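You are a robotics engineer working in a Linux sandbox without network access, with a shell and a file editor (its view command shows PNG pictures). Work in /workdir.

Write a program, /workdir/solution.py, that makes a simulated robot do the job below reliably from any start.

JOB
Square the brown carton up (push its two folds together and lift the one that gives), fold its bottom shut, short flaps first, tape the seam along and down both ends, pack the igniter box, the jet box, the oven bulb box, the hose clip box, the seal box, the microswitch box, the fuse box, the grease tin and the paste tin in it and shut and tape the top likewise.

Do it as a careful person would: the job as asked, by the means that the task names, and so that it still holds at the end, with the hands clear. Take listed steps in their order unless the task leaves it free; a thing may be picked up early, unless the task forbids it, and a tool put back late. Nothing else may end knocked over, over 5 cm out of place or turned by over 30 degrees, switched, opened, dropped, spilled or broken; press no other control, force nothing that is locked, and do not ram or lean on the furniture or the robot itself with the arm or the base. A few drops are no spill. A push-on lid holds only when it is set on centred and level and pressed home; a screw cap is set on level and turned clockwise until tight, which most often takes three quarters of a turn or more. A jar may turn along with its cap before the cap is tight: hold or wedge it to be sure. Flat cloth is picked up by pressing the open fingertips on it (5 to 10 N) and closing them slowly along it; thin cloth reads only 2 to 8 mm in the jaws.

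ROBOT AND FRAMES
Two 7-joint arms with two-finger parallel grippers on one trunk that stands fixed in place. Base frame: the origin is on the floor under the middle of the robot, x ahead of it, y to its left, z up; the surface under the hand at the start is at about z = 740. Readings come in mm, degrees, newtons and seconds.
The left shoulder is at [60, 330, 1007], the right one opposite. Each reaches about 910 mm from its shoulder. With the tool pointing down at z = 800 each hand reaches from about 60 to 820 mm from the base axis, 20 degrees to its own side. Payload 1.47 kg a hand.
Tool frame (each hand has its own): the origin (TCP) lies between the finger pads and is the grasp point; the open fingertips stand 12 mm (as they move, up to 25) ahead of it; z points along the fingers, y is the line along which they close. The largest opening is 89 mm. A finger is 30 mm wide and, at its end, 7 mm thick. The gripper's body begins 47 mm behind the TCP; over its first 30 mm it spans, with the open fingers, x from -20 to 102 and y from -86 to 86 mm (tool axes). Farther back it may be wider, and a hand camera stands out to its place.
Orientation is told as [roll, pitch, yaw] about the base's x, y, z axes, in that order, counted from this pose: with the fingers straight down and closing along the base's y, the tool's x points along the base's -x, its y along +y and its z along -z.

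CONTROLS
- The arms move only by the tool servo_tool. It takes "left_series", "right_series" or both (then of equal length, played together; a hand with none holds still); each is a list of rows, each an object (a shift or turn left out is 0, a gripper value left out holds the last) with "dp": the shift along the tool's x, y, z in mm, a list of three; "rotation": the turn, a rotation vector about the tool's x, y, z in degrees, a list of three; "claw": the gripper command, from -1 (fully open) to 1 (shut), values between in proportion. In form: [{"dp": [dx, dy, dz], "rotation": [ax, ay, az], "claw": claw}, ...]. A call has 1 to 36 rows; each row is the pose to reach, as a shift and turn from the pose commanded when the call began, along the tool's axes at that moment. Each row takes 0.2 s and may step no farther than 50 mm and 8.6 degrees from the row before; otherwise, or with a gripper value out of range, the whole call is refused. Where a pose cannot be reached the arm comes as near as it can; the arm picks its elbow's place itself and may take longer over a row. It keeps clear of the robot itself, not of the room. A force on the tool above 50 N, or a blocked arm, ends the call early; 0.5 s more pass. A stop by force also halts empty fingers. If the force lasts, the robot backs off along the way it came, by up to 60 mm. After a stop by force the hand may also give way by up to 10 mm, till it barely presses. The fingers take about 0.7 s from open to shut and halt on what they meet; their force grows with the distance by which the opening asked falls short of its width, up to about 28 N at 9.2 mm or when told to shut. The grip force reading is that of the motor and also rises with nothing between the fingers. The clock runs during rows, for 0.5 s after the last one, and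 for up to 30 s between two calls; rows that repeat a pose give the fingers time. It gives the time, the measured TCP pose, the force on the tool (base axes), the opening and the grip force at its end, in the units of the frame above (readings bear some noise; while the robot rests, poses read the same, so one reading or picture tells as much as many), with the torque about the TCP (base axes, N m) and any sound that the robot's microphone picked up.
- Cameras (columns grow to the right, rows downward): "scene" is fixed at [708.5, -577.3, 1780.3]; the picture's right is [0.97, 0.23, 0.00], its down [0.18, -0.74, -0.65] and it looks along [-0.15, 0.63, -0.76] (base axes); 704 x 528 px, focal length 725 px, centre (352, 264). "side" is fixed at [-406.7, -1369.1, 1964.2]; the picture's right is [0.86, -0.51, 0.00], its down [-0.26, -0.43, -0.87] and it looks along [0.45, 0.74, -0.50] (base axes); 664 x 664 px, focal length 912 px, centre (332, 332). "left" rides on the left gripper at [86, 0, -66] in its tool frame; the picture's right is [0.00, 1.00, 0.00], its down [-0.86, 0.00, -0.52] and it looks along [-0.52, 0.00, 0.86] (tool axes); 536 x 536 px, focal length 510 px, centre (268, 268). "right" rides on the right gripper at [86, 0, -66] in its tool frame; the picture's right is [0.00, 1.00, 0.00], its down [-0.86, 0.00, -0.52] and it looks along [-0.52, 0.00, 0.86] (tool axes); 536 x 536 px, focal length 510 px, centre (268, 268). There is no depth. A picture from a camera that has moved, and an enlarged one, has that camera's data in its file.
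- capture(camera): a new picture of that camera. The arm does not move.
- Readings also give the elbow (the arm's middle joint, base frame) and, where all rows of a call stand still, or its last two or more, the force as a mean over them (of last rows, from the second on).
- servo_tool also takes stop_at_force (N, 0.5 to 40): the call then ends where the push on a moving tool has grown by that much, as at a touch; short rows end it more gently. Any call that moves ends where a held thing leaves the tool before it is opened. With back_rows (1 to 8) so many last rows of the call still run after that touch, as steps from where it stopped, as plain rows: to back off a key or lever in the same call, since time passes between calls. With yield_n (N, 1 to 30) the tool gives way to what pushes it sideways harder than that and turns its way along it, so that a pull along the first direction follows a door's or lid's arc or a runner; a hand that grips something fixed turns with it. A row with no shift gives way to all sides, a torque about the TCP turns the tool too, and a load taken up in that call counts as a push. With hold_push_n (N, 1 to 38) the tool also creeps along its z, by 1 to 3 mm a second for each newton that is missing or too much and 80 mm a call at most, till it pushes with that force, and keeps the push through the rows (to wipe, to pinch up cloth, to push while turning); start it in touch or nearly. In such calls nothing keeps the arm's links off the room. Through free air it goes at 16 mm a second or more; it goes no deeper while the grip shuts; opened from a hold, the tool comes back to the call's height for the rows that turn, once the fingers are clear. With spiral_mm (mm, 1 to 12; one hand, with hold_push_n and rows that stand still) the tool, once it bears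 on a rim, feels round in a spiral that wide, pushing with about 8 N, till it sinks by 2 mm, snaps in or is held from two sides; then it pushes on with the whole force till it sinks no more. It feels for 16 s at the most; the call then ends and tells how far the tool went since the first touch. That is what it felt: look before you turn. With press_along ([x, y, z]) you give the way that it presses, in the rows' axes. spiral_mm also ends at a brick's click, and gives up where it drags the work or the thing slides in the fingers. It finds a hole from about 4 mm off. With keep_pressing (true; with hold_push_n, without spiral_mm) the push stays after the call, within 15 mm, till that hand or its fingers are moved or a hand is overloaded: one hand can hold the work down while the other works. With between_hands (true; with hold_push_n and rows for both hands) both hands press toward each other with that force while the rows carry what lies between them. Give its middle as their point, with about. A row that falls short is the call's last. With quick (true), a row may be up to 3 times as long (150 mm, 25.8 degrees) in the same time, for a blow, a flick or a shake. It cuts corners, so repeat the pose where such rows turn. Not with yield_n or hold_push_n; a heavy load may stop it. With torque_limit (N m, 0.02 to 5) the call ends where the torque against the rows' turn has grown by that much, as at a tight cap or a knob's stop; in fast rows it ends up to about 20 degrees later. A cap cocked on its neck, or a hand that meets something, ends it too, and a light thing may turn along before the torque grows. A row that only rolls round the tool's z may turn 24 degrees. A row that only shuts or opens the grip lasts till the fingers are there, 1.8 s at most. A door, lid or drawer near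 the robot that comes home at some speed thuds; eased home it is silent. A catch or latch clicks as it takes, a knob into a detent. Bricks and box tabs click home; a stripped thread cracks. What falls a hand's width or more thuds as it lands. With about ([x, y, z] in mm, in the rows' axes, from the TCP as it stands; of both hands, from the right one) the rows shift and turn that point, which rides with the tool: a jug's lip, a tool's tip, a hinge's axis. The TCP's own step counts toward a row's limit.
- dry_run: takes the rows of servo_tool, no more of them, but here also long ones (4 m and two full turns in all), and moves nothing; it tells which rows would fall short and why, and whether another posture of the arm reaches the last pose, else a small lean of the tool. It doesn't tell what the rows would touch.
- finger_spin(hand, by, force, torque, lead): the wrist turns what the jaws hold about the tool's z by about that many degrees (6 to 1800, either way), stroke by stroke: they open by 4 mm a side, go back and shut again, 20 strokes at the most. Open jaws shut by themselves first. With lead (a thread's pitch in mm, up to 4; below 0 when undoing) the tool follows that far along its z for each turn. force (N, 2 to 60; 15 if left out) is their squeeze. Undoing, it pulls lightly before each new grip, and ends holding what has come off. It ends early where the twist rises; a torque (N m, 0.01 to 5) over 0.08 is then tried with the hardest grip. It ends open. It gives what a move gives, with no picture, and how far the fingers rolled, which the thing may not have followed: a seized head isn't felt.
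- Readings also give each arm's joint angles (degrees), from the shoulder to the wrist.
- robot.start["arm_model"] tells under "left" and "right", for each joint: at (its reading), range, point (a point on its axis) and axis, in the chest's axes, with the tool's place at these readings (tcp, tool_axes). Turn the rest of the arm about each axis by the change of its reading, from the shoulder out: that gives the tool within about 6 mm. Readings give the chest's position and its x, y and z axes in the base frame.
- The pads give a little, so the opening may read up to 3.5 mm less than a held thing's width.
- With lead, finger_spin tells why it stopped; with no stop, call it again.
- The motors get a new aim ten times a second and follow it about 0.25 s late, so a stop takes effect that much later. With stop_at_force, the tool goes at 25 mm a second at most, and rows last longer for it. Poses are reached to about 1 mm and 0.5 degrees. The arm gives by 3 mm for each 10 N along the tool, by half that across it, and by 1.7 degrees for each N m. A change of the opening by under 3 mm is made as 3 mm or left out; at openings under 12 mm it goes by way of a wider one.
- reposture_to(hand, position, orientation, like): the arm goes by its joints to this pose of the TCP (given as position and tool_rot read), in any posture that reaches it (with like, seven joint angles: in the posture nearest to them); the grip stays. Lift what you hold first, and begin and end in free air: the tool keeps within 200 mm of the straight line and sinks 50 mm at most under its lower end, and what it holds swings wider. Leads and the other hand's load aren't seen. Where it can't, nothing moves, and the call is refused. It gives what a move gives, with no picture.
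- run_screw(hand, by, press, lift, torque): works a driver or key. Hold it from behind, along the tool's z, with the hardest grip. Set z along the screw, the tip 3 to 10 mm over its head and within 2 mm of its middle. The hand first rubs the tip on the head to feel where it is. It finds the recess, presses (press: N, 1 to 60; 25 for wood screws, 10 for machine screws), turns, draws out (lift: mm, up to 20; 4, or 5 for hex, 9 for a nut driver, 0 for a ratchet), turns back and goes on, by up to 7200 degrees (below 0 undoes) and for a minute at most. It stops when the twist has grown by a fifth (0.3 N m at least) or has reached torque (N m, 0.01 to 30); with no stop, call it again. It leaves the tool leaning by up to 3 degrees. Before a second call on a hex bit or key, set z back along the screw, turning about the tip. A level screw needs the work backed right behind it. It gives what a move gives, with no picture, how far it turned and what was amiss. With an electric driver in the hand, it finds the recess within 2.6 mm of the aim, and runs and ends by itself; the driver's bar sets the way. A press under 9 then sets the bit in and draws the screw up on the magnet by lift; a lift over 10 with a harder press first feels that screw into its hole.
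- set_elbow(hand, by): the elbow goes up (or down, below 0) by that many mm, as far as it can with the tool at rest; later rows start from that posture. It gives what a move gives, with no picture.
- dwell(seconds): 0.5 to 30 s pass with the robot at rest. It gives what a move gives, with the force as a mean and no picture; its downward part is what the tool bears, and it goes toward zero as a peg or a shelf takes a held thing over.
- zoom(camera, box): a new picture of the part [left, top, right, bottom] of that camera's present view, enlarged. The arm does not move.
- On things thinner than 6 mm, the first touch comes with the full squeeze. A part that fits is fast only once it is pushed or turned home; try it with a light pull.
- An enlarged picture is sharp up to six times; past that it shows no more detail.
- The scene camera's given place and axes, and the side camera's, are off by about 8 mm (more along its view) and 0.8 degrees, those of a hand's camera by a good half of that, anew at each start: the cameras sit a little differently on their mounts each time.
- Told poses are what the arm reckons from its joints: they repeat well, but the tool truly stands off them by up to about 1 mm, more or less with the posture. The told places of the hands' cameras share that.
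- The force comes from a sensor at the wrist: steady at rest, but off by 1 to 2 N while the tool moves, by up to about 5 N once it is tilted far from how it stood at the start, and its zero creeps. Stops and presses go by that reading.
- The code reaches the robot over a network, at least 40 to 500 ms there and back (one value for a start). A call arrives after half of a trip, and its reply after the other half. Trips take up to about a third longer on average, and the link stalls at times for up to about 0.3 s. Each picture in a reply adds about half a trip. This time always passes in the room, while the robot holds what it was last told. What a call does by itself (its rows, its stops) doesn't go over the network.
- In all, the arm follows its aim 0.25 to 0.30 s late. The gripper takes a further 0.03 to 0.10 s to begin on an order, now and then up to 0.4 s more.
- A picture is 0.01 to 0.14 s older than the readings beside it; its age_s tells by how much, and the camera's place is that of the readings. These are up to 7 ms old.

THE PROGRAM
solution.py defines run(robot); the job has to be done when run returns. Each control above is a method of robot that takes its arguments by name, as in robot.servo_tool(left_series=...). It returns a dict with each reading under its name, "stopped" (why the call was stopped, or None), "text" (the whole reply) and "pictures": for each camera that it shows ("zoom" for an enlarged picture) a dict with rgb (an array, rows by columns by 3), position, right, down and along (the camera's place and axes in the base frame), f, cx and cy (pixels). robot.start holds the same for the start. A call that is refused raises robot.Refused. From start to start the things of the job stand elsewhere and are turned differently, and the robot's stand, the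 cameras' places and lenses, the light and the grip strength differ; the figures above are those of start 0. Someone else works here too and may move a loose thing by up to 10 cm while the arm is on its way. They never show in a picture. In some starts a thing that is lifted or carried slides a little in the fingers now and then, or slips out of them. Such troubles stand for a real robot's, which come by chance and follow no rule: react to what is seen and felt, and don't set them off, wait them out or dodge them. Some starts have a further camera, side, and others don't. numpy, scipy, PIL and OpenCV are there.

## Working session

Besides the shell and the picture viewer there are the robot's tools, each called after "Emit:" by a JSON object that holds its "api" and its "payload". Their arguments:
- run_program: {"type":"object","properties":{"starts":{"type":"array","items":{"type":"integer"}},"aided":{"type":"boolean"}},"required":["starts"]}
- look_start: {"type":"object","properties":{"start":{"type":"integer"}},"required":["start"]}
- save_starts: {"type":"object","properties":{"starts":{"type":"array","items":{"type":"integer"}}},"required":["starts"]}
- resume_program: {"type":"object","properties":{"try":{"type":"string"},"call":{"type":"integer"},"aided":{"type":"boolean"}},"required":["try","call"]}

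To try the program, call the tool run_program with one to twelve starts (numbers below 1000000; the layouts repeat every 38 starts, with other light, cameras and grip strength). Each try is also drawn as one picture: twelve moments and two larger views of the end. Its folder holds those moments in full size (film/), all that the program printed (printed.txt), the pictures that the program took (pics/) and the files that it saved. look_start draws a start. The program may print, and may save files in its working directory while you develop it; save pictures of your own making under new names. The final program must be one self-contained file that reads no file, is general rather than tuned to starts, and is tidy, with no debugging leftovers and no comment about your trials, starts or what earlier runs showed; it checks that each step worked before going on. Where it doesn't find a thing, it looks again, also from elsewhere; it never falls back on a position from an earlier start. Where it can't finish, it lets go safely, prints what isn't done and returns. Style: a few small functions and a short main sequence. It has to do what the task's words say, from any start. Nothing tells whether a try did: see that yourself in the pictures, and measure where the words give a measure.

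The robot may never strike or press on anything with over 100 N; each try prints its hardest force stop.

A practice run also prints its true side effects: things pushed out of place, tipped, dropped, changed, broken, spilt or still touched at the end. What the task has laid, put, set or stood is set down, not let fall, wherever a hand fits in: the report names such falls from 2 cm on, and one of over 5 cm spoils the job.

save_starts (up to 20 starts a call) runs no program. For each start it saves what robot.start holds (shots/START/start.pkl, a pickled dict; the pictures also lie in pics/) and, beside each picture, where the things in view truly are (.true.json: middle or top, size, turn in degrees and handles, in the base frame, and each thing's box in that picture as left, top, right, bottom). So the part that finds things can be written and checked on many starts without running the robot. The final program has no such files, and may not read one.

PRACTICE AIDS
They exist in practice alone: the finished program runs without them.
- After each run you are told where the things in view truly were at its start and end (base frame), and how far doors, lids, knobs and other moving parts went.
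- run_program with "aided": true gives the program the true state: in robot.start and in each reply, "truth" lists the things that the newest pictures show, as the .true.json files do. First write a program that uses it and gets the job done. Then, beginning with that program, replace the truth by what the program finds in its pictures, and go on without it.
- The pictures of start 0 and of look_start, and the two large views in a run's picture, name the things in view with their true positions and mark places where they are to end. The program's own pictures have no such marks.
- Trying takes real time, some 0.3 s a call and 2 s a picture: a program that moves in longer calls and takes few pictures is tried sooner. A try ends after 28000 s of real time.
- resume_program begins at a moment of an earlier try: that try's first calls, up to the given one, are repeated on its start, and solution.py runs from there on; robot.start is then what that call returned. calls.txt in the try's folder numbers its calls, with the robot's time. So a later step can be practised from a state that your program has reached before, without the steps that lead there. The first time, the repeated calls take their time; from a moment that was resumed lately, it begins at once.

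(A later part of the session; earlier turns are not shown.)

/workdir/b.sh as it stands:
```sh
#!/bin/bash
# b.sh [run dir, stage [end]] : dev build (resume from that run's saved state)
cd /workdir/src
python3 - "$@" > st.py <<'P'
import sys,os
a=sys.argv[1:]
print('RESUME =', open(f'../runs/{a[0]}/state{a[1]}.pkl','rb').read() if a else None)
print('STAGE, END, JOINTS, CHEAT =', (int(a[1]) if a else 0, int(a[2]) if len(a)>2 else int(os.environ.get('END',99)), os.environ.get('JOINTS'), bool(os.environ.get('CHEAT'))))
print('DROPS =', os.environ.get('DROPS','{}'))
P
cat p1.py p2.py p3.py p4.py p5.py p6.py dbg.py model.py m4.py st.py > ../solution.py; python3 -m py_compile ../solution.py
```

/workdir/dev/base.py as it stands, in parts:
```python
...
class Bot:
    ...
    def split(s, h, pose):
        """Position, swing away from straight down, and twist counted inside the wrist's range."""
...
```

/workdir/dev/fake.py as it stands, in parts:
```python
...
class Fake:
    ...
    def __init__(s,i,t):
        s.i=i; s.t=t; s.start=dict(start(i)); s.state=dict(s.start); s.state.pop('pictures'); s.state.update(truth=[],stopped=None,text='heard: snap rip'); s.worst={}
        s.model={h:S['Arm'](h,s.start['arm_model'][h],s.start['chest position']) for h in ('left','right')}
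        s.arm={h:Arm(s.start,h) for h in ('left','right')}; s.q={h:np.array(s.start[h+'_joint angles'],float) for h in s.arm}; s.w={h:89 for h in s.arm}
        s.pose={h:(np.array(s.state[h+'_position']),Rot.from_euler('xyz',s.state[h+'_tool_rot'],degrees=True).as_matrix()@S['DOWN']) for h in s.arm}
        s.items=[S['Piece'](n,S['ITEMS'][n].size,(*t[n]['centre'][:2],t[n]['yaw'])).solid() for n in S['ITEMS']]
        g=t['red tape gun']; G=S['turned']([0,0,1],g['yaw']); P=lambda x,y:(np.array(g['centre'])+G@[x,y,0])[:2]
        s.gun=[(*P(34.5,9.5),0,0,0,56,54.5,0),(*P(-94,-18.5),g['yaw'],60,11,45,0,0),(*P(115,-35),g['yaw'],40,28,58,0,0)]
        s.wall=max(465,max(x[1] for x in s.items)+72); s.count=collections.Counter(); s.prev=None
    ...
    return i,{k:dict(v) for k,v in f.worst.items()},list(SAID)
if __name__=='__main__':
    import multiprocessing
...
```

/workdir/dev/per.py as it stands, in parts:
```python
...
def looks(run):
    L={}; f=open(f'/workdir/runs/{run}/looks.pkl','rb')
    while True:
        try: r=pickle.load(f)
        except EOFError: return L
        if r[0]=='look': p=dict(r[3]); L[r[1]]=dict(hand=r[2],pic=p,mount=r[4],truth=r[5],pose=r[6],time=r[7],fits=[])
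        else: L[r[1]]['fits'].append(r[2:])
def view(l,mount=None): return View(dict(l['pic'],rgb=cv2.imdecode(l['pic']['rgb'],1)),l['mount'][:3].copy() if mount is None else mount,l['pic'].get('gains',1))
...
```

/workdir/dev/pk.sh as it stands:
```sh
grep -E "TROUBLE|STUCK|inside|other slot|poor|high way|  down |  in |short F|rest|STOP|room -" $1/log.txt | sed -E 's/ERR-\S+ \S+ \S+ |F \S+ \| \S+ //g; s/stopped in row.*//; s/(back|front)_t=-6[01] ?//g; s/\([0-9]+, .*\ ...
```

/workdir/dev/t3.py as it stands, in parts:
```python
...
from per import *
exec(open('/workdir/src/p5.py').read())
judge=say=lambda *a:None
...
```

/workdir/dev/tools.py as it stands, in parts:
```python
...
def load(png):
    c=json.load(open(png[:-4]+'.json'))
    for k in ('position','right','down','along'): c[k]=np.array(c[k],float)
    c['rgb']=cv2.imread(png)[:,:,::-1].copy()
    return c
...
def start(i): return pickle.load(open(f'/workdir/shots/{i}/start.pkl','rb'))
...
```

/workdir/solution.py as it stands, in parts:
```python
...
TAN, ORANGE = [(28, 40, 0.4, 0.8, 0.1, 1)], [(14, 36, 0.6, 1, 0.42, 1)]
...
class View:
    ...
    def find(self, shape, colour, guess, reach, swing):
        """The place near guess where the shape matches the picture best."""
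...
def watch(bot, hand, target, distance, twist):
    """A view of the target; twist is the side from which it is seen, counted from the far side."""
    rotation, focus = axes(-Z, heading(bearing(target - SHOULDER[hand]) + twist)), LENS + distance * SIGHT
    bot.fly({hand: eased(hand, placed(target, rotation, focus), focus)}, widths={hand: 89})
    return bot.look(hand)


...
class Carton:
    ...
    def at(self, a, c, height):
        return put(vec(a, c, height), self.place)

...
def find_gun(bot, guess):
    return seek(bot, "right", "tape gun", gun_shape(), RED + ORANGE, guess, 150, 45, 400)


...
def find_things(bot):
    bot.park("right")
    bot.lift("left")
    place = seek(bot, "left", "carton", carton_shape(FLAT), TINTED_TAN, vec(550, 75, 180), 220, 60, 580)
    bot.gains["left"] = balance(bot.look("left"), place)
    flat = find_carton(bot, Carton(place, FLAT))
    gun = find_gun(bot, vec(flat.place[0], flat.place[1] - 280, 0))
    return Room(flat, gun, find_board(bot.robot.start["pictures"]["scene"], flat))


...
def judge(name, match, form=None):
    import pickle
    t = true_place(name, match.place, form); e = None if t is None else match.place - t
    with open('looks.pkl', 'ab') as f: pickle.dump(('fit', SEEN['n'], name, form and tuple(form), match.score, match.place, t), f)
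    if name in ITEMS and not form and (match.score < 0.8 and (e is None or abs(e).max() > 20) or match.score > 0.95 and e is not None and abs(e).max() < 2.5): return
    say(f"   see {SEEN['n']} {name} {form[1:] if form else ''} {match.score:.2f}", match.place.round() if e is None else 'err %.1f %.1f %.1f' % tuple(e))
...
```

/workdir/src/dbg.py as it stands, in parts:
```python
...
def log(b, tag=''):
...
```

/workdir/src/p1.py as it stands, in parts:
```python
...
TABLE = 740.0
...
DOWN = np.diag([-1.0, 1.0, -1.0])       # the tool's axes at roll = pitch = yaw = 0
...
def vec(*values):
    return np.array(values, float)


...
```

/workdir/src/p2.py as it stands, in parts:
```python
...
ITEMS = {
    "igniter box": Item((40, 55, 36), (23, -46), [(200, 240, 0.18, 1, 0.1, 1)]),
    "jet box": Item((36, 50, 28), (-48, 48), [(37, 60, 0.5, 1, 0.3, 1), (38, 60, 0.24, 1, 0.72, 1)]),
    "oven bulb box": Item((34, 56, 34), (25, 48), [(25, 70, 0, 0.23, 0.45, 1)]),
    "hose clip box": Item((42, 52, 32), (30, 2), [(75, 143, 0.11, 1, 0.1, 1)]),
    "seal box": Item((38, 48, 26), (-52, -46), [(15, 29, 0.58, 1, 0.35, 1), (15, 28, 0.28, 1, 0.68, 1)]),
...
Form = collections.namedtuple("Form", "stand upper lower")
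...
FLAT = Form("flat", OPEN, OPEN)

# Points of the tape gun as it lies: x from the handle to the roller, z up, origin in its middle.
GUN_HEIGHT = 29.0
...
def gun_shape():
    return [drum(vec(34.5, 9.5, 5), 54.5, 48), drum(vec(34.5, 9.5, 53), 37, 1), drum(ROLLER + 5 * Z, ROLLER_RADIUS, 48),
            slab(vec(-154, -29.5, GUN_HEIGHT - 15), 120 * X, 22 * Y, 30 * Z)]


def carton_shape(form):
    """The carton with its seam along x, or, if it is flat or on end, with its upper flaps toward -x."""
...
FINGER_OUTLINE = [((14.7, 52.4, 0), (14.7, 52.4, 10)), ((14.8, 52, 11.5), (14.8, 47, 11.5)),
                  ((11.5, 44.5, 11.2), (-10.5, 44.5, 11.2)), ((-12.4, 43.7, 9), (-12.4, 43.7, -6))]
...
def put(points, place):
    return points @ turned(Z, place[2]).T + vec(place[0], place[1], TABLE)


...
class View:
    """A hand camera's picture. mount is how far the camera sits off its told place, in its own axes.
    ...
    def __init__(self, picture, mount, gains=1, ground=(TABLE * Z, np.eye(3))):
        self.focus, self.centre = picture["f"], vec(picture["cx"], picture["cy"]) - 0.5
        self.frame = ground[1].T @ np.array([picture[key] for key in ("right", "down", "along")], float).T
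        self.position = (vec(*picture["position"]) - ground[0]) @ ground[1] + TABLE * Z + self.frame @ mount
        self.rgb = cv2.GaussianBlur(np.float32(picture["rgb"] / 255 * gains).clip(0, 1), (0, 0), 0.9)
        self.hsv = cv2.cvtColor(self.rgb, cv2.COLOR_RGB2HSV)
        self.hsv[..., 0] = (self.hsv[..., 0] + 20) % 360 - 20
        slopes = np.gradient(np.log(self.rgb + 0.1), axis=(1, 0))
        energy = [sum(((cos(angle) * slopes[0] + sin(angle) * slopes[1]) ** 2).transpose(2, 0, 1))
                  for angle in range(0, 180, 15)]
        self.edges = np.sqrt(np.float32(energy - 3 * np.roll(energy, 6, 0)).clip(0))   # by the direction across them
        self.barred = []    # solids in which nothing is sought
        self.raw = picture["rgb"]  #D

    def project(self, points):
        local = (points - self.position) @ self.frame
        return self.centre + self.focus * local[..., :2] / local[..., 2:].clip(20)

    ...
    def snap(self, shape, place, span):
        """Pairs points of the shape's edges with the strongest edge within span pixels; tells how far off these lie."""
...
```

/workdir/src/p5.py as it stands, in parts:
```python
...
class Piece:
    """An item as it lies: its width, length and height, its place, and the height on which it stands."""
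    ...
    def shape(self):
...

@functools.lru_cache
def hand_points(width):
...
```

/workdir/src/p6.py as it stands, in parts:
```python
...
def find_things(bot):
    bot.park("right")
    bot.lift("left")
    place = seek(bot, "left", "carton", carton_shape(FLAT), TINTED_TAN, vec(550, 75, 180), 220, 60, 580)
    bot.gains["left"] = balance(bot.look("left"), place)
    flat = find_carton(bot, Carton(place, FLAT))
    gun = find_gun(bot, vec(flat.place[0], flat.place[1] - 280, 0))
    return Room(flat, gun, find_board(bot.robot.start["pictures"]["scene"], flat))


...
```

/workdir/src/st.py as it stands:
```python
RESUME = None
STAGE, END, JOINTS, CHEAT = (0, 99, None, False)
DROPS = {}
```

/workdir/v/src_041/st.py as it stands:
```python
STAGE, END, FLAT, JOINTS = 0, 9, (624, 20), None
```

View /workdir/v/a.png

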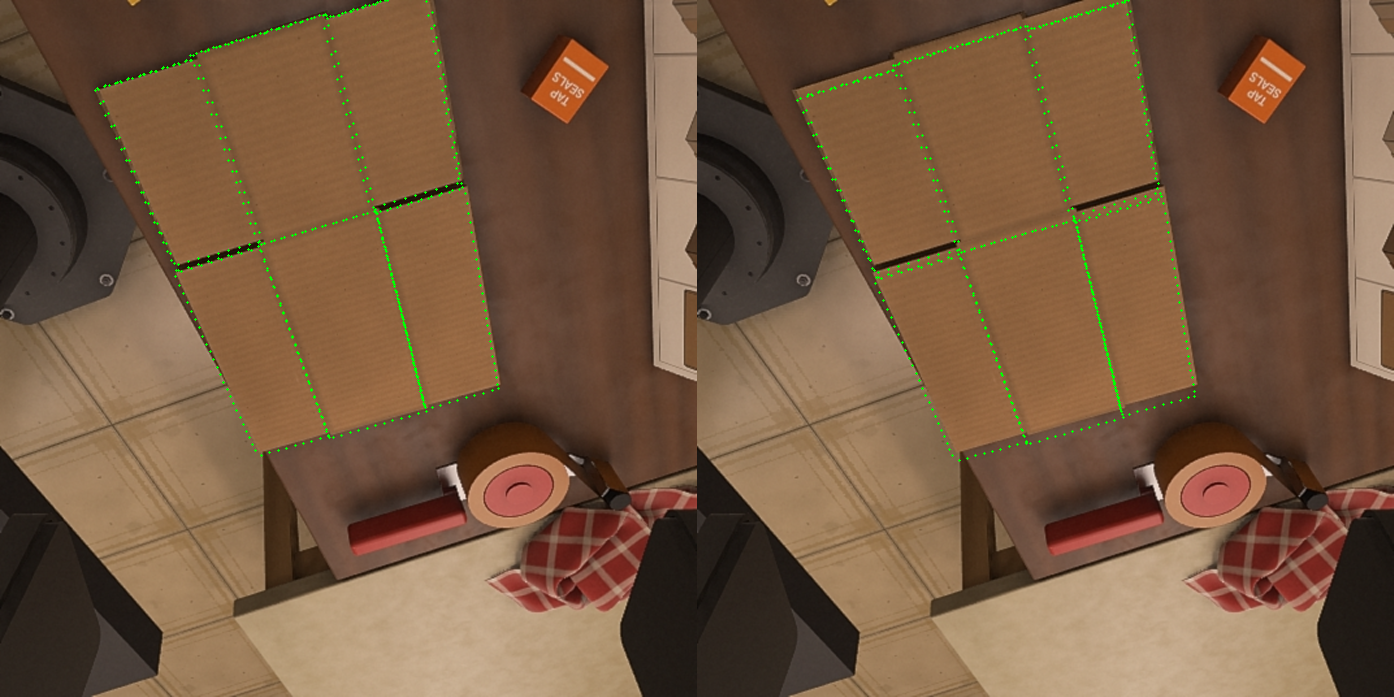

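```bash
cd /workdir/dev && cat > cal6.py <<'E'
from per import *
exec(open('/workdir/src/p5.py').read().split('@functools')[0])
def mk(l,m):
    """view with 6-dof mount m (shift, turn in deg) in the camera's axes"""
    p=l['pic']; F=np.array([p[k] for k in ('right','down','along')],float).T
    return vec(*p['position'])+F@m[:3], F@Rot.from_rotvec(m[3:],degrees=True).as_matrix(), p['f'], vec(p['cx'],p['cy'])-.5
def pr(cam,pts):
    loc=(pts-cam[0])@cam[1]; return cam[3]+cam[2]*loc[...,:2]/loc[...,2:]
def gather(L,hand='left'):
    O=[]
    for k,l in L.items():
        if l['hand']!=hand or not l['fits']: continue
        v=None; done=set()
        for name,form,score,place,t in l['fits']:
            if t is None or abs(place-t).max()>12 or name in done: continue
            if name=='carton' and score>0.93: sh=carton_shape(Form(*form) if form else FLAT)
            elif name=='tape gun' and score>1: sh=gun_shape()
            elif 'box' in name and not form and score>1.1: sh=Piece(name,ITEMS[name].size,place).shape()
            else: continue
            done.add(name); v=v or view(l); O.append((k,name,l,v.snap(sh,place,2),place,t))
    return O
def res(o,m,place):
    pts,ac,px=o[3]; return np.sum((pr(mk(o[2],m),put(pts,place))-px)*ac,1)
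def refit(o,m): return o[4]+least_squares(lambda d:np.arctan(res(o,m,o[4]+d)),least_squares(lambda d:res(o,m,o[4]+d),np.zeros(3)).x).x
if __name__=='__main__':
  for run in sys.argv[1:]:
    L=looks(run); O=gather(L); m0=np.r_[L[1]['mount'][:3],0,0,0]
    m=least_squares(lambda m:np.r_[np.concatenate([res(o,m,o[5])/len(o[3][0])**.5*5 for o in O]),m/[20,20,20,3,3,3]],m0,loss='soft_l1').x
    C=[o for o in O if o[1]=='carton']
    e0=np.array([o[4]-o[5] for o in C]); e1=np.array([refit(o,m)-o[5] for o in C])
    print(run[4:],len(O),len(C),'finger',m0[:3],'best',m[:3],np.round(m[3:],2).tolist(),'rms',np.sqrt((e0**2).mean(0)),np.sqrt((e1**2).mean(0)),'max',abs(e0).max(0),abs(e1).max(0))
E
for s in 6 8 11 13 18 27 33 37; do OMP_NUM_THREADS=1 python3 cal6.py 057_start$s > /tmp/c$s.txt 2>&1 & done; wait; cat /tmp/c{6,8,11,13,18,27,33,37}.txt; nproc
```

```text
start6 5 5 finger [-1.9 -3.2  3.2] best [-7.8  5.8  8.4] [0.19, 0.42, 1.14] rms [3.7 8.  0.9] [1.8 0.3 0.2] max [5.4 8.1 1.1] [2.2 0.6 0.4]
start8 41 14 finger [ 2.  -0.6  2.5] best [ 4.2 -0.7  2.7] [-0.12, -0.73, 0.5] rms [4.5 1.8 1.8] [2.6 1.7 1.6] max [7.2 5.5 3.7] [4.6 5.3 4.4]
start11 41 18 finger [4.3 1.1 0.1] best [ 4.5  1.7 -0.3] [0.17, 0.01, 0.07] rms [0.9 1.4 0.5] [0.6 1.1 0.4] max [1.5 2.3 0.9] [1.  2.6 0.8]
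start13 38 15 finger [-1.6  3.1 -4.1] best [-0.   3.5 -4.2] [0.35, -0.44, 0.6] rms [2.2 4.5 1.8] [1.8 2.  1.3] max [4.1 8.  3. ] [3.7 4.9 2.5]
start18 52 25 finger [ 1.3 -1.9 -3.4] best [ 1.7 -2.1 -3.3] [-0.21, -0.45, 0.29] rms [3.5 1.6 0.9] [1.6 1.6 0.7] max [7.8 6.4 1.8] [4.8 6.3 1.4]
start27 36 18 finger [ 0.6  2.5 -3.7] best [-0.7  3.2 -4.2] [0.14, 0.45, -0.58] rms [2.8 1.4 1.1] [1.1 1.4 0.9] max [5.7 3.9 3. ] [2.1 4.2 2.3]
start33 38 19 finger [ 0.7 -1.7  7.1] best [-0.  -0.4  5.8] [0.43, -0.2, -0.29] rms [1.3 4.1 0.4] [1.1 1.5 0.3] max [3.5 6.3 0.7] [2.  3.8 0.8]
start37 33 17 finger [ 0.1 -7.5 -2.4] best [ 3.6 -7.  -0.9] [0.14, -0.96, 0.4] rms [5.1 3.6 1.9] [2.3 1.9 1.8] max [8.9 7.  4.3] [5.4 5.2 4.5]
2
```

```bash
cd /workdir/dev && ls ../shots/6 ../runs/057_start6/pics | head -12 | tr '\n' ' '; cat > cal7.py <<'E'
from cal6 import *
import pickle
def finger_pairs(start,hand,mount):
    S=pickle.load(open(f'../shots/{start}/start.pkl','rb')); pic=S['pictures'][hand]
    pose=vec(*S[hand+'_position']),Rot.from_euler('xyz',S[hand+'_tool_rot'],degrees=True).as_matrix()@DOWN
    v=View(pic,mount,ground=pose)
    line=np.concatenate([np.linspace(a,b,14)[1:-1] for a,b in FINGER_OUTLINE]); P=np.array([line,line*(1,-1,1)])
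    run=np.diff(v.project(P+TABLE*Z).reshape(2,-1,12,2),axis=2)[:,:,:1].repeat(12,2).reshape(2,-1,2)
    out=(run[...,::-1]/np.linalg.norm(run,axis=2,keepdims=True)*[[(-1,1)],[(1,-1)]]).reshape(-1,2); P=P.reshape(-1,3)
    px=v.project(P+TABLE*Z); o=np.arange(-5,5.1,.2); pb=px[:,None]+o[:,None]*out[:,None]
    b=map_coordinates(np.log(v.hsv[...,2]+.05),[pb[...,1],pb[...,0]],order=1,mode='nearest')
    g=gaussian_filter1d(b,4,axis=1,order=1,mode='nearest')
    return dict(pic=pic),P@pose[1].T+pose[0],out,pb[np.arange(len(P)),g.argmax(1)]
for run in sys.argv[1:]:
    L=looks(run); O=gather(L); m0=np.r_[L[1]['mount'][:3],0,0,0]; st=run.split('start')[1]
    fl,P,out,px=finger_pairs(st,'left',m0[:3]); fres=lambda m:np.sum((pr(mk(fl,m),P)-px)*out,1)
    C=[o for o in O if o[1]=='carton']; F=[o for o in C if o[0]<=3]; C=[o for o in C if o[0]>3] or C
    I=[o for o in O if 'box' in o[1]]
    def rep(tag,m):
        e=np.array([refit(o,m)-o[5] for o in C]); f=refit(F[-1],m)-F[-1][5]
        ei=np.array([refit(o,m)-o[5] for o in I[::2]]) if I else np.zeros((1,3))
        return f"{tag} {np.round(m[3:],2).tolist()} flat {f} rms {np.sqrt((e**2).sum(0)[:2].sum()/len(e)):.1f} items {np.sqrt((ei**2).sum(0)[:2].sum()/len(ei)):.1f}"
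    s=[rep('now',m0)]
    for tag,use in (('both',F),):
        x=least_squares(lambda x:np.r_[np.arctan(fres(x[:6])),np.concatenate([np.arctan(res(o,x[:6],x[6:])) for o in use]),x[:6]/[8,8,8,.8,.8,.8]],np.r_[m0,F[-1][4]]).x
        s.append(rep(tag,x[:6]))
    print(st,' | '.join(s))
E
export OMP_NUM_THREADS=1; (python3 cal7.py 057_start{6,8,11,13} > /tmp/c1.txt 2>&1 & python3 cal7.py 057_start{18,27,33,37} > /tmp/c2.txt 2>&1; wait); cat /tmp/c1.txt /tmp/c2.txt
```

```text
../runs/057_start6/pics: 000_left.json 000_left.png 000_right.json 000_right.png 000_scene.json 000_scene.png 000_side.json 000_side.png 011_left.json 011_left.png 012_left.json 6 now [0.0, 0.0, 0.0] flat [0.6 7.8 0.4] rms 8.9 items 0.0 | both [0.09, -1.71, 0.86] flat [-10.   12.8  -1.1] rms 14.9 items 0.0
8 now [0.0, 0.0, 0.0] flat [ 1.7 -0.5  0.3] rms 4.9 items 2.0 | both [-0.06, -0.79, 0.35] flat [-3.7  0.6 -0.4] rms 3.2 items 1.1
11 now [0.0, 0.0, 0.0] flat [-1.2 -0.2  0.2] rms 1.7 items 0.6 | both [0.14, 0.24, 0.27] flat [ 1.6 -0.3  0.1] rms 1.9 items 1.4
13 now [0.0, 0.0, 0.0] flat [ 1.2 -3.2  0.9] rms 5.1 items 2.5 | both [0.29, -0.15, 0.45] flat [ 2.2 -0.9  0.5] rms 3.9 items 0.9
18 now [0.0, 0.0, 0.0] flat [-0.6  1.  -0.1] rms 3.9 items 3.4 | both [-0.25, -0.96, 0.51] flat [-7.5  1.6 -0.9] rms 3.4 items 1.3
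27 now [0.0, 0.0, 0.0] flat [-0.9  0.4 -0.2] rms 3.2 items 1.9 | both [0.24, 0.24, -0.54] flat [0.3 2.3 0.5] rms 2.4 items 1.5
33 now [0.0, 0.0, 0.0] flat [ 3.5 -4.3  0.4] rms 4.2 items 2.0 | both [0.25, -0.04, -0.31] flat [ 3.4 -2.4  0.7] rms 3.0 items 2.0
37 now [0.0, 0.0, 0.0] flat [ 6.5 -0.4  0.8] rms 6.3 items 1.6 | both [0.13, -0.5, 0.07] flat [3.2 1.5 0.5] rms 3.8 items 1.5
```

```bash
cd /workdir/dev && cat > cal8.py <<'E'
import cal6
from cal6 import *
exec(open('cal7.py').read().split('for run in')[0])
def pr2(l,m,pts):
    cam=mk(l,m[:6]); loc=(pts-cam[0])@cam[1]; u=loc[...,:2]/loc[...,2:]
    return cam[3]+cam[2]*(1+m[6]/100)*u*(1+m[7]/100*(u**2).sum(-1,keepdims=True))
for run in sys.argv[1:]:
    L=looks(run); O=gather(L); m0=np.r_[L[1]['mount'][:3],0,0,0,0,0]; st=run.split('start')[1]
    fl,P,out,px=finger_pairs(st,'left',m0[:3])
    def R(m): return [np.sum((pr2(o[2],m,put(o[3][0],o[5]))-o[3][2])*o[3][1],1) for o in O]
    s=[]
    for free in (0,1):
        W=[20,20,20,3,3,3]+([5,50] if free else [1e-3,1e-3])
        x=least_squares(lambda m:np.r_[np.sum((pr2(fl,m,P)-px)*out,1)/2,np.concatenate([r/len(r)**.5*5 for r in R(m)]),m/W],m0,loss='soft_l1').x
        s.append(f"{np.round(x,2).tolist()} px {np.median([abs(r).mean() for r,o in zip(R(x),O) if o[1]=='carton']):.2f} {np.median([abs(r).mean() for r,o in zip(R(x),O) if o[1]!='carton']):.2f} fing {abs(np.sum((pr2(fl,x,P)-px)*out,1)).mean():.2f}")
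    print(st,round(L[1]['pic']['f']),*s,sep=' | ')
E
export OMP_NUM_THREADS=1; (python3 cal8.py 057_start{6,8,11,13} > /tmp/c1.txt 2>&1 & python3 cal8.py 057_start{18,27,33,37} > /tmp/c2.txt 2>&1; wait); cat /tmp/c1.txt /tmp/c2.txt
```

```text
numpy/_core/fromnumeric.py:3860: RuntimeWarning: Mean of empty slice.
  return _methods._mean(a, axis=axis, dtype=dtype,
numpy/_core/_methods.py:144: RuntimeWarning: invalid value encountered in scalar divide
  ret = ret.dtype.type(ret / rcount)
6 | 510 | [-0.96, -4.98, 4.2, -1.04, -0.18, 0.66, 0.0, 0.0] px 1.36 nan fing 1.42 | [-0.95, -4.74, 3.12, -0.89, -0.2, 0.65, 1.25, -1.51] px 1.27 nan fing 1.37
8 | 510 | [4.03, -0.78, 2.72, -0.13, -0.71, 0.51, 0.0, 0.0] px 2.14 0.57 fing 1.11 | [4.04, -0.76, 2.23, -0.12, -0.71, 0.52, 0.28, -0.42] px 2.11 0.59 fing 1.08
11 | 510 | [4.37, 1.5, -0.07, 0.13, 0.03, 0.11, -0.0, 0.0] px 0.96 0.68 fing 0.99 | [4.42, 1.57, -0.21, 0.14, 0.02, 0.11, -0.2, 1.78] px 0.95 0.68 fing 1.07
13 | 510 | [-0.11, 3.65, -4.29, 0.37, -0.42, 0.6, 0.0, 0.0] px 2.26 1.10 fing 0.75 | [-0.07, 3.67, -4.98, 0.37, -0.43, 0.6, 0.34, -0.2] px 2.29 1.10 fing 0.92
18 | 510 | [2.16, -2.23, -3.18, -0.22, -0.51, 0.21, 0.0, 0.0] px 1.43 0.93 fing 1.51 | [2.15, -2.22, -3.67, -0.22, -0.51, 0.21, 0.18, -0.03] px 1.43 0.92 fing 1.60
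27 | 510 | [-0.81, 3.04, -4.06, 0.12, 0.46, -0.56, 0.0, 0.0] px 1.31 0.65 fing 0.63 | [-0.79, 3.12, -4.45, 0.13, 0.46, -0.55, -0.06, 1.64] px 1.33 0.67 fing 0.77
33 | 510 | [0.46, -0.66, 6.26, 0.39, -0.27, -0.38, -0.0, 0.0] px 1.31 1.02 fing 2.85 | [0.5, -0.54, 6.51, 0.41, -0.28, -0.38, -0.53, 3.45] px 1.29 0.97 fing 2.78
37 | 510 | [2.96, -6.93, -1.36, 0.14, -0.87, 0.52, 0.0, 0.0] px 2.17 1.67 fing 2.31 | [2.97, -6.82, -2.74, 0.15, -0.87, 0.52, 0.21, 2.68] px 2.21 1.72 fing 2.32
```

```bash
cd /workdir && END=-1 ./b.sh && python3 - <<'E'
s=open('solution.py').read()
s=s.replace('''    gun = find_gun(bot, vec(flat.place[0], flat.place[1] - 280, 0))
''','''    for twist, d in ((-80, 450), (10, 450), (-80, 520), (100, 520)):
        v = watch(bot, "left", flat.at(0, 0, 10), d, twist)
        judge("carton", v.find(carton_shape(FLAT), TAN, flat.place, 30, 6), FLAT)
    gun = find_gun(bot, vec(flat.place[0], flat.place[1] - 280, 0))
''')
open('solution.py','w').write(s)
E
```

```text
(no output)
```

Emit:
{"api": "run_program", "payload": {"starts": [6,37,18,13,33], "aided": true}}

```text
start 6: the program ran to its end; ended at 59 s after 35 calls; force stops 0; side effects: none; picture: runs/058_start6/film.png
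truly, at the start (base frame, mm): brown carton middle [582.0, 98.0, 742.0], turned -94.0 degrees; igniter box middle [619.0, 369.0, 758.0], turned 161.0 degrees; brown carton inside top [538.0, 101.0, 818.0], turned -94.0 degrees; jet box middle [532.0, 282.0, 754.0], turned 12.0 degrees; oven bulb box middle [879.0, 381.0, 757.0], turned 74.0 degrees; hose clip box middle [609.0, 271.0, 756.0], turned 24.0 degrees; seal box middle [796.0, 102.0, 753.0], turned 130.0 degrees; microswitch box middle [694.0, 337.0, 755.0], turned 66.0 degrees; fuse box middle [778.0, 360.0, 752.0], turned -87.0 degrees; grease tin middle [828.0, 282.0, 756.0], turned -124.0 degrees; paste tin middle [710.0, 251.0, 756.0], turned 174.0 degrees; brown carton back bottom flap middle [484.0, -46.0, 751.0], turned to 0.0 degrees (shut 90.0, open 0.0); brown carton right bottom flap middle [485.0, -81.0, 744.0], turned to -0.0 degrees (shut 90.0, open 0.0); brown carton back wall middle [572.0, -52.0, 751.0], turned to 178.0 degrees (shut 90.0, open 0.0); brown carton right wall middle [570.0, -87.0, 744.0], turned to 2.0 degrees (shut 90.0, open 0.0); brown carton front bottom flap middle [494.0, 104.0, 742.0], turned to 0.0 degrees (shut 90.0, open 0.0)
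truly, at the end (base frame, mm): brown carton middle [582.0, 98.0, 742.0], turned -94.0 degrees; igniter box middle [619.0, 369.0, 758.0], turned 161.0 degrees; brown carton inside top [538.0, 101.0, 818.0], turned -94.0 degrees; jet box middle [532.0, 282.0, 754.0], turned 12.0 degrees; oven bulb box middle [879.0, 381.0, 757.0], turned 74.0 degrees; hose clip box middle [609.0, 271.0, 756.0], turned 24.0 degrees; seal box middle [796.0, 102.0, 753.0], turned 130.0 degrees; microswitch box middle [694.0, 337.0, 755.0], turned 66.0 degrees; fuse box middle [778.0, 360.0, 752.0], turned -87.0 degrees; grease tin middle [828.0, 282.0, 756.0], turned -124.0 degrees; paste tin middle [710.0, 251.0, 756.0], turned 174.0 degrees; brown carton left bottom flap middle [500.0, 138.0, 748.0], turned to 0.0 degrees (shut 90.0, open 0.0); red tape gun middle [639.0, -286.0, 769.0], turned -2.0 degrees; brown carton front bottom flap middle [494.0, 104.0, 742.0], turned to 0.0 degrees (shut 90.0, open 0.0); brown carton left wall middle [585.0, 133.0, 748.0], turned to 2.0 degrees (shut 90.0, open 0.0); brown carton right bottom flap middle [485.0, -81.0, 744.0], turned to -0.0 degrees (shut 90.0, open 0.0)
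truly, parts that move: brown carton back bottom flap turns from 90 (shut) to 0 (open) degrees: 0 at the start, 0 to 0 on the way, 0 at the end; brown carton right bottom flap turns from 90 (shut) to 0 (open) degrees: -0 at the start, -0 to -0 on the way, -0 at the end; brown carton back wall turns from 90 (shut) to 0 (open) degrees: 178 at the start, 178 to 178 on the way, 178 at the end; brown carton right wall turns from 90 (shut) to 0 (open) degrees: 2 at the start, 2 to 2 on the way, 2 at the end; brown carton front bottom flap turns from 90 (shut) to 0 (open) degrees: 0 at the start, 0 to 0 on the way, 0 at the end; brown carton left bottom flap turns from 90 (shut) to 0 (open) degrees: 0 at the start, 0 to 0 on the way, 0 at the end; brown carton left wall turns from 90 (shut) to 0 (open) degrees: 2 at the start, 2 to 2 on the way, 2 at the end; brown carton back top flap turns from 90 (shut) to 0 (open) degrees: 0 at the start, 0 to 0 on the way, 0 at the end

start 37: the program ran to its end; ended at 51 s after 35 calls; force stops 0; side effects: none; picture: runs/058_start37/film.png
truly, at the start (base frame, mm): brown carton middle [576.0, 128.0, 742.0], turned -70.0 degrees; igniter box middle [451.0, 417.0, 758.0], turned 64.0 degrees; brown carton inside top [534.0, 112.0, 818.0], turned -70.0 degrees; jet box middle [437.0, 323.0, 754.0], turned -1.0 degrees; oven bulb box middle [561.0, 422.0, 757.0], turned -74.0 degrees; hose clip box middle [526.0, 337.0, 756.0], turned 50.0 degrees; seal box middle [706.0, 415.0, 753.0], turned 171.0 degrees; microswitch box middle [628.0, 328.0, 755.0], turned 75.0 degrees; fuse box middle [792.0, 384.0, 752.0], turned 78.0 degrees; grease tin middle [724.0, 251.0, 756.0], turned -174.0 degrees; paste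 tin middle [708.0, 321.0, 756.0], turned 129.0 degrees; brown carton back bottom flap middle [544.0, -44.0, 751.0], turned to 0.0 degrees (shut 90.0, open 0.0); brown carton right bottom flap middle [560.0, -75.0, 744.0], turned to -0.0 degrees (shut 90.0, open 0.0); brown carton front bottom flap middle [492.0, 97.0, 742.0], turned to 0.0 degrees (shut 90.0, open 0.0); brown carton back wall middle [627.0, -13.0, 751.0], turned to 178.0 degrees (shut 90.0, open 0.0); brown carton left bottom flap middle [484.0, 131.0, 748.0], turned to 0.0 degrees (shut 90.0, open 0.0)
truly, at the end (base frame, mm): brown carton middle [576.0, 128.0, 742.0], turned -70.0 degrees; igniter box middle [451.0, 417.0, 758.0], turned 64.0 degrees; brown carton inside top [534.0, 112.0, 818.0], turned -70.0 degrees; jet box middle [437.0, 323.0, 754.0], turned -1.0 degrees; oven bulb box middle [561.0, 422.0, 757.0], turned -74.0 degrees; hose clip box middle [526.0, 337.0, 756.0], turned 50.0 degrees; seal box middle [706.0, 415.0, 753.0], turned 171.0 degrees; microswitch box middle [628.0, 328.0, 755.0], turned 75.0 degrees; fuse box middle [792.0, 384.0, 752.0], turned 78.0 degrees; grease tin middle [724.0, 251.0, 756.0], turned -174.0 degrees; paste tin middle [708.0, 321.0, 756.0], turned 129.0 degrees; brown carton left bottom flap middle [484.0, 131.0, 748.0], turned to 0.0 degrees (shut 90.0, open 0.0); brown carton left wall middle [563.0, 161.0, 748.0], turned to 2.0 degrees (shut 90.0, open 0.0); brown carton front bottom flap middle [492.0, 97.0, 742.0], turned to 0.0 degrees (shut 90.0, open 0.0); brown carton left top flap middle [643.0, 190.0, 748.0], turned to 0.0 degrees (shut 90.0, open 0.0); red tape gun middle [650.0, -222.0, 769.0], turned 12.0 degrees
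truly, parts that move: brown carton back bottom flap turns from 90 (shut) to 0 (open) degrees: 0 at the start, 0 to 0 on the way, 0 at the end; brown carton right bottom flap turns from 90 (shut) to 0 (open) degrees: -0 at the start, -0 to -0 on the way, -0 at the end; brown carton front bottom flap turns from 90 (shut) to 0 (open) degrees: 0 at the start, 0 to 0 on the way, 0 at the end; brown carton back wall turns from 90 (shut) to 0 (open) degrees: 178 at the start, 178 to 178 on the way, 178 at the end; brown carton left bottom flap turns from 90 (shut) to 0 (open) degrees: 0 at the start, 0 to 0 on the way, 0 at the end; brown carton right wall turns from 90 (shut) to 0 (open) degrees: 2 at the start, 2 to 2 on the way, 2 at the end; brown carton left top flap turns from 90 (shut) to 0 (open) degrees: 0 at the start, 0 to 0 on the way, 0 at the end; brown carton left wall turns from 90 (shut) to 0 (open) degrees: 2 at the start, 2 to 2 on the way, 2 at the end

start 18: the program ran to its end; ended at 62 s after 34 calls; force stops 0; side effects: none; picture: runs/058_start18/film.png
truly, at the start (base frame, mm): brown carton middle [519.0, 119.0, 742.0], turned -90.0 degrees; igniter box middle [390.0, 392.0, 758.0], turned 24.0 degrees; brown carton inside top [474.0, 120.0, 818.0], turned -90.0 degrees; jet box middle [372.0, 254.0, 754.0], turned 173.0 degrees; oven bulb box middle [519.0, 307.0, 757.0], turned 110.0 degrees; hose clip box middle [432.0, 290.0, 756.0], turned -175.0 degrees; seal box middle [717.0, 233.0, 753.0], turned -47.0 degrees; microswitch box middle [697.0, 92.0, 755.0], turned 154.0 degrees; fuse box middle [615.0, 368.0, 752.0], turned -16.0 degrees; grease tin middle [591.0, 290.0, 756.0], turned -91.0 degrees;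 paste tin middle [759.0, 356.0, 756.0], turned 13.0 degrees; brown carton back bottom flap middle [429.0, -30.0, 751.0], turned to 0.0 degrees (shut 90.0, open 0.0); brown carton back wall middle [518.0, -31.0, 751.0], turned to 178.0 degrees (shut 90.0, open 0.0); brown carton right bottom flap middle [433.0, -65.0, 744.0], turned to -0.0 degrees (shut 90.0, open 0.0); brown carton right wall middle [518.0, -66.0, 744.0], turned to 2.0 degrees (shut 90.0, open 0.0); brown carton front bottom flap middle [430.0, 120.0, 742.0], turned to 0.0 degrees (shut 90.0, open 0.0)
truly, at the end (base frame, mm): brown carton middle [519.0, 119.0, 742.0], turned -90.0 degrees; igniter box middle [390.0, 392.0, 758.0], turned 24.0 degrees; brown carton inside top [474.0, 120.0, 818.0], turned -90.0 degrees; jet box middle [372.0, 254.0, 754.0], turned 173.0 degrees; oven bulb box middle [519.0, 307.0, 757.0], turned 110.0 degrees; hose clip box middle [432.0, 290.0, 756.0], turned -175.0 degrees; seal box middle [717.0, 233.0, 753.0], turned -47.0 degrees; microswitch box middle [697.0, 92.0, 755.0], turned 154.0 degrees; fuse box middle [615.0, 368.0, 752.0], turned -16.0 degrees; grease tin middle [591.0, 290.0, 756.0], turned -91.0 degrees; paste tin middle [759.0, 356.0, 756.0], turned 13.0 degrees; red tape gun middle [544.0, -287.0, 769.0], turned -5.0 degrees; brown carton left bottom flap middle [434.0, 155.0, 748.0], turned to 0.0 degrees (shut 90.0, open 0.0); brown carton left wall middle [519.0, 154.0, 748.0], turned to 2.0 degrees (shut 90.0, open 0.0); brown carton front bottom flap middle [430.0, 120.0, 742.0], turned to 0.0 degrees (shut 90.0, open 0.0); brown carton left top flap middle [604.0, 154.0, 748.0], turned to 0.0 degrees (shut 90.0, open 0.0)
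truly, parts that move: brown carton back bottom flap turns from 90 (shut) to 0 (open) degrees: 0 at the start, 0 to 0 on the way, 0 at the end; brown carton back wall turns from 90 (shut) to 0 (open) degrees: 178 at the start, 178 to 178 on the way, 178 at the end; brown carton right bottom flap turns from 90 (shut) to 0 (open) degrees: -0 at the start, -0 to -0 on the way, -0 at the end; brown carton right wall turns from 90 (shut) to 0 (open) degrees: 2 at the start, 2 to 2 on the way, 2 at the end; brown carton front bottom flap turns from 90 (shut) to 0 (open) degrees: 0 at the start, 0 to 0 on the way, 0 at the end; brown carton left bottom flap turns from 90 (shut) to 0 (open) degrees: 0 at the start, 0 to 0 on the way, 0 at the end; brown carton left wall turns from 90 (shut) to 0 (open) degrees: 2 at the start, 2 to 2 on the way, 2 at the end; brown carton left top flap turns from 90 (shut) to 0 (open) degrees: 0 at the start, 0 to 0 on the way, 0 at the end

start 13: the program ran to its end; ended at 63 s after 35 calls; force stops 0; side effects: none; picture: runs/058_start13/film.png
truly, at the start (base frame, mm): brown carton middle [514.0, 51.0, 742.0], turned -73.0 degrees; igniter box middle [411.0, 352.0, 758.0], turned -129.0 degrees; brown carton inside top [472.0, 37.0, 818.0], turned -73.0 degrees; jet box middle [683.0, 301.0, 754.0], turned 154.0 degrees; oven bulb box middle [495.0, 399.0, 757.0], turned 70.0 degrees; hose clip box middle [808.0, 221.0, 756.0], turned 70.0 degrees; seal box middle [508.0, 315.0, 753.0], turned -11.0 degrees; microswitch box middle [609.0, 356.0, 755.0], turned 170.0 degrees; fuse box middle [534.0, 242.0, 752.0], turned -79.0 degrees; grease tin middle [662.0, 215.0, 756.0], turned 41.0 degrees; paste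 tin middle [829.0, 327.0, 756.0], turned 125.0 degrees; brown carton back bottom flap middle [474.0, -119.0, 751.0], turned to 0.0 degrees (shut 90.0, open 0.0); brown carton back wall middle [559.0, -92.0, 751.0], turned to 178.0 degrees (shut 90.0, open 0.0); brown carton right bottom flap middle [489.0, -151.0, 744.0], turned to -0.0 degrees (shut 90.0, open 0.0); brown carton front bottom flap middle [430.0, 24.0, 742.0], turned to 0.0 degrees (shut 90.0, open 0.0); brown carton left bottom flap middle [423.0, 59.0, 748.0], turned to 0.0 degrees (shut 90.0, open 0.0)
truly, at the end (base frame, mm): brown carton middle [514.0, 51.0, 742.0], turned -73.0 degrees; igniter box middle [411.0, 352.0, 758.0], turned -129.0 degrees; brown carton inside top [472.0, 37.0, 818.0], turned -73.0 degrees; jet box middle [683.0, 301.0, 754.0], turned 154.0 degrees; oven bulb box middle [495.0, 399.0, 757.0], turned 70.0 degrees; hose clip box middle [808.0, 221.0, 756.0], turned 70.0 degrees; seal box middle [508.0, 315.0, 753.0], turned -11.0 degrees; microswitch box middle [609.0, 356.0, 755.0], turned 170.0 degrees; fuse box middle [534.0, 242.0, 752.0], turned -79.0 degrees; grease tin middle [662.0, 215.0, 756.0], turned 41.0 degrees; paste tin middle [829.0, 327.0, 756.0], turned 125.0 degrees; red tape gun middle [535.0, -266.0, 769.0], turned -6.0 degrees; brown carton right bottom flap middle [489.0, -151.0, 744.0], turned to -0.0 degrees (shut 90.0, open 0.0); brown carton back bottom flap middle [474.0, -119.0, 751.0], turned to 0.0 degrees (shut 90.0, open 0.0); brown carton left wall middle [504.0, 84.0, 748.0], turned to 2.0 degrees (shut 90.0, open 0.0); brown carton left top flap middle [585.0, 110.0, 748.0], turned to 0.0 degrees (shut 90.0, open 0.0)
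truly, parts that move: brown carton back bottom flap turns from 90 (shut) to 0 (open) degrees: 0 at the start, 0 to 0 on the way, 0 at the end; brown carton back wall turns from 90 (shut) to 0 (open) degrees: 178 at the start, 178 to 178 on the way, 178 at the end; brown carton right bottom flap turns from 90 (shut) to 0 (open) degrees: -0 at the start, -0 to -0 on the way, -0 at the end; brown carton front bottom flap turns from 90 (shut) to 0 (open) degrees: 0 at the start, 0 to 0 on the way, 0 at the end; brown carton left bottom flap turns from 90 (shut) to 0 (open) degrees: 0 at the start, 0 to 0 on the way, 0 at the end; brown carton right wall turns from 90 (shut) to 0 (open) degrees: 2 at the start, 2 to 2 on the way, 2 at the end; brown carton back top flap turns from 90 (shut) to 0 (open) degrees: 0 at the start, 0 to 0 on the way, 0 at the end; brown carton right top flap turns from 90 (shut) to 0 (open) degrees: -0 at the start, -0 to -0 on the way, -0 at the end

start 33: the program ran to its end; ended at 53 s after 35 calls; force stops 0; side effects: none; picture: runs/058_start33/film.png
truly, at the start (base frame, mm): brown carton middle [562.0, 47.0, 742.0], turned -84.0 degrees; igniter box middle [483.0, 287.0, 758.0], turned -20.0 degrees; brown carton inside top [518.0, 42.0, 818.0], turned -84.0 degrees; jet box middle [781.0, 355.0, 754.0], turned 140.0 degrees; oven bulb box middle [496.0, 385.0, 757.0], turned -96.0 degrees; hose clip box middle [583.0, 357.0, 756.0], turned -132.0 degrees; seal box middle [735.0, 90.0, 753.0], turned 170.0 degrees; microswitch box middle [574.0, 268.0, 755.0], turned 40.0 degrees; fuse box middle [708.0, 370.0, 752.0], turned -151.0 degrees; grease tin middle [700.0, 220.0, 756.0], turned -61.0 degrees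; paste tin middle [468.0, 207.0, 756.0], turned 65.0 degrees; brown carton back bottom flap middle [490.0, -112.0, 751.0], turned to 0.0 degrees (shut 90.0, open 0.0); brown carton front bottom flap middle [474.0, 37.0, 742.0], turned to 0.0 degrees (shut 90.0, open 0.0); brown carton left bottom flap middle [474.0, 72.0, 748.0], turned to 0.0 degrees (shut 90.0, open 0.0); brown carton right bottom flap middle [498.0, -147.0, 744.0], turned to -0.0 degrees (shut 90.0, open 0.0); brown carton back wall middle [579.0, -102.0, 751.0], turned to 178.0 degrees (shut 90.0, open 0.0)
truly, at the end (base frame, mm): brown carton middle [562.0, 47.0, 742.0], turned -84.0 degrees; igniter box middle [483.0, 287.0, 758.0], turned -20.0 degrees; brown carton inside top [518.0, 42.0, 818.0], turned -84.0 degrees; jet box middle [781.0, 355.0, 754.0], turned 140.0 degrees; oven bulb box middle [496.0, 385.0, 757.0], turned -96.0 degrees; hose clip box middle [583.0, 357.0, 756.0], turned -132.0 degrees; seal box middle [735.0, 90.0, 753.0], turned 170.0 degrees; microswitch box middle [574.0, 268.0, 755.0], turned 40.0 degrees; fuse box middle [708.0, 370.0, 752.0], turned -151.0 degrees; grease tin middle [700.0, 220.0, 756.0], turned -61.0 degrees; paste tin middle [468.0, 207.0, 756.0], turned 65.0 degrees; red tape gun middle [592.0, -285.0, 769.0], turned 8.0 degrees; brown carton right bottom flap middle [498.0, -147.0, 744.0], turned to -0.0 degrees (shut 90.0, open 0.0); brown carton back bottom flap middle [490.0, -112.0, 751.0], turned to 0.0 degrees (shut 90.0, open 0.0); brown carton left bottom flap middle [474.0, 72.0, 748.0], turned to 0.0 degrees (shut 90.0, open 0.0); checked tea towel middle [655.0, -480.0, 761.0], its own corners [[512.0, -480.0, 741.0], [668.0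, -544.0, 741.0], [753.0, -415.0, 741.0], [618.0, -437.0, 744.0]], 22% lying open
truly, parts that move: brown carton back bottom flap turns from 90 (shut) to 0 (open) degrees: 0 at the start, 0 to 0 on the way, 0 at the end; brown carton front bottom flap turns from 90 (shut) to 0 (open) degrees: 0 at the start, 0 to 0 on the way, 0 at the end; brown carton left bottom flap turns from 90 (shut) to 0 (open) degrees: 0 at the start, 0 to 0 on the way, 0 at the end; brown carton right bottom flap turns from 90 (shut) to 0 (open) degrees: -0 at the start, -0 to -0 on the way, -0 at the end; brown carton back wall turns from 90 (shut) to 0 (open) degrees: 178 at the start, 178 to 178 on the way, 178 at the end; brown carton right wall turns from 90 (shut) to 0 (open) degrees: 2 at the start, 2 to 2 on the way, 2 at the end; brown carton left wall turns from 90 (shut) to 0 (open) degrees: 2 at the start, 2 to 2 on the way, 2 at the end; brown carton back top flap turns from 90 (shut) to 0 (open) degrees: 0 at the start, 0 to 0 on the way, 0 at the end
```

```bash
cd /workdir/dev && for s in 6 37 18 13 33; do grep "see [3-7] " ../runs/058_start$s/log.txt | sed -E 's/.*\)\) //' | tr '\n' '|'; echo; done; cat > cal9.py <<'E'
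from cal6 import *
exec(open('cal7.py').read().split('for run in')[0])
def about(m0,w,l):
    """mount after a turn w about the point between the fingers"""
    R=Rot.from_rotvec(w,degrees=True).as_matrix(); q=vec(0,40,110)-m0[:3]
    return np.r_[m0[:3]+q-R@q,w]
for st in sys.argv[1:]:
    L=looks('058_start'+st); O=[o for o in gather(L) if o[1]=='carton']; m0=np.r_[L[1]['mount'][:3],0,0,0]
    C=gather(looks('057_start'+st)); I=[o for o in C if 'box' in o[1]]; C=[o for o in C if o[1]=='carton' and o[0]>3]
    fl,P,out,px=finger_pairs(st,'left',m0[:3]); fres=lambda m:np.sum((pr(mk(fl,m),P)-px)*out,1)
    def rep(tag,m):
        e=np.array([refit(o,m)-o[5] for o in C]); f=np.array([refit(o,m)-o[5] for o in O])
        ei=np.array([refit(o,m)-o[5] for o in I[::2]]) if I else np.zeros((1,3))
        r=lambda e:'%.1f'%np.sqrt((e**2).sum(0)[:2].sum()/len(e))
        return f"{tag} {np.round(m[3:],2).tolist()} flat {f[1]} {r(f)} box {r(e)} it {r(ei)}"
    s=[rep('now',m0)]; F=[o for o in O if o[0] in (3,4)]
    x=least_squares(lambda x:np.r_[np.arctan(fres(x[:6])),np.concatenate([np.arctan(res(o,x[:6],x[6:])) for o in F]),x[:6]/[8,8,8,.8,.8,.8]],np.r_[m0,F[-1][4]]).x
    s.append(rep('6dof',x[:6]))
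    x=least_squares(lambda x:np.r_[np.concatenate([res(o,about(m0,x[:3],0),x[3:]) for o in F]),x[:3]*3],np.r_[0,0,0,F[-1][4]],loss='soft_l1').x
    s.append(rep('turn',about(m0,x[:3],0)))
    print(st,*s,sep='\n   ')
E
export OMP_NUM_THREADS=1; (python3 cal9.py 6 37 18 > /tmp/c1.txt 2>&1 & python3 cal9.py 13 33 > /tmp/c2.txt 2>&1; wait); cat /tmp/c1.txt /tmp/c2.txt
```

```text
1.00 err 2.2 8.3 0.0|0.98 [575.  18. 176.]|1.03 [584.  22. 177.]|1.09 [574.  17. 176.]|0.98 err 0.9 6.6 0.4|
1.02 err 2.6 -1.7 0.6|1.08 err -3.2 -1.1 0.7|1.01 err 1.6 -2.6 0.6|1.10 err -4.1 -0.9 0.6|1.09 err 5.4 -0.4 0.8|
0.96 err -0.6 1.2 -0.1|1.00 [513.  43. 180.]|1.02 [519.  40. 180.]|1.07 [512.  43. 180.]|1.03 err 2.8 0.6 0.2|
1.04 err 1.3 -3.1 0.9|1.04 err 0.8 1.4 0.8|1.02 err -0.3 1.3 0.9|1.08 err 1.1 2.1 0.7|1.08 err 1.6 -2.5 0.9|
0.98 err 3.7 -4.0 0.4|1.07 err -1.9 0.7 0.1|1.02 err -1.0 -2.0 0.1|1.11 err -1.8 1.2 0.1|1.06 err 0.7 -3.3 -0.5|
6
   now [0.0, 0.0, 0.0] flat [ 2.1  8.4 -0. ] 7.8 box 8.9 it 0.0
   6dof [-0.29, 0.28, 0.26] flat [ 4.   5.3 -0.2] 5.8 box 7.4 it 0.0
   turn [-0.02, 0.57, 0.21] flat [7.  6.6 0. ] 8.7 box 10.4 it 0.0
37
   now [0.0, 0.0, 0.0] flat [ 2.5 -1.7  0.6] 4.5 box 6.3 it 1.6
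   6dof [-0.05, -0.44, 0.03] flat [-0.8 -1.3  0.4] 2.1 box 4.5 it 1.0
   turn [-0.03, -0.19, -1.11] flat [-1.4 -1.5  1.5] 3.0 box 5.0 it 2.3
18
   now [0.0, 0.0, 0.0] flat [-0.8  1.2 -0.1] 2.9 box 3.9 it 3.4
   6dof [-0.24, -0.42, 0.21] flat [-4.2  0.4 -0.5] 2.5 box 2.1 it 1.6
   turn [-0.19, -0.13, -0.09] flat [-2.6  0.1 -0.1] 2.1 box 2.9 it 2.4
13
   now [0.0, 0.0, 0.0] flat [ 1.3 -3.1  0.9] 3.3 box 5.1 it 2.5
   6dof [0.26, -0.28, 0.38] flat [ 1.2 -0.4  0.5] 1.8 box 3.4 it 1.2
   turn [0.27, -0.14, -0.22] flat [ 0.9 -0.5  1.1] 2.1 box 3.6 it 1.6
33
   now [0.0, 0.0, 0.0] flat [ 3.7 -4.   0.4] 3.8 box 4.2 it 2.0
   6dof [0.18, -0.5, -0.25] flat [ 0.2 -1.2  0.4] 1.7 box 3.0 it 0.9
   turn [0.14, -0.48, -0.17] flat [ 0.3 -1.3  0.3] 1.8 box 3.0 it 0.9
```

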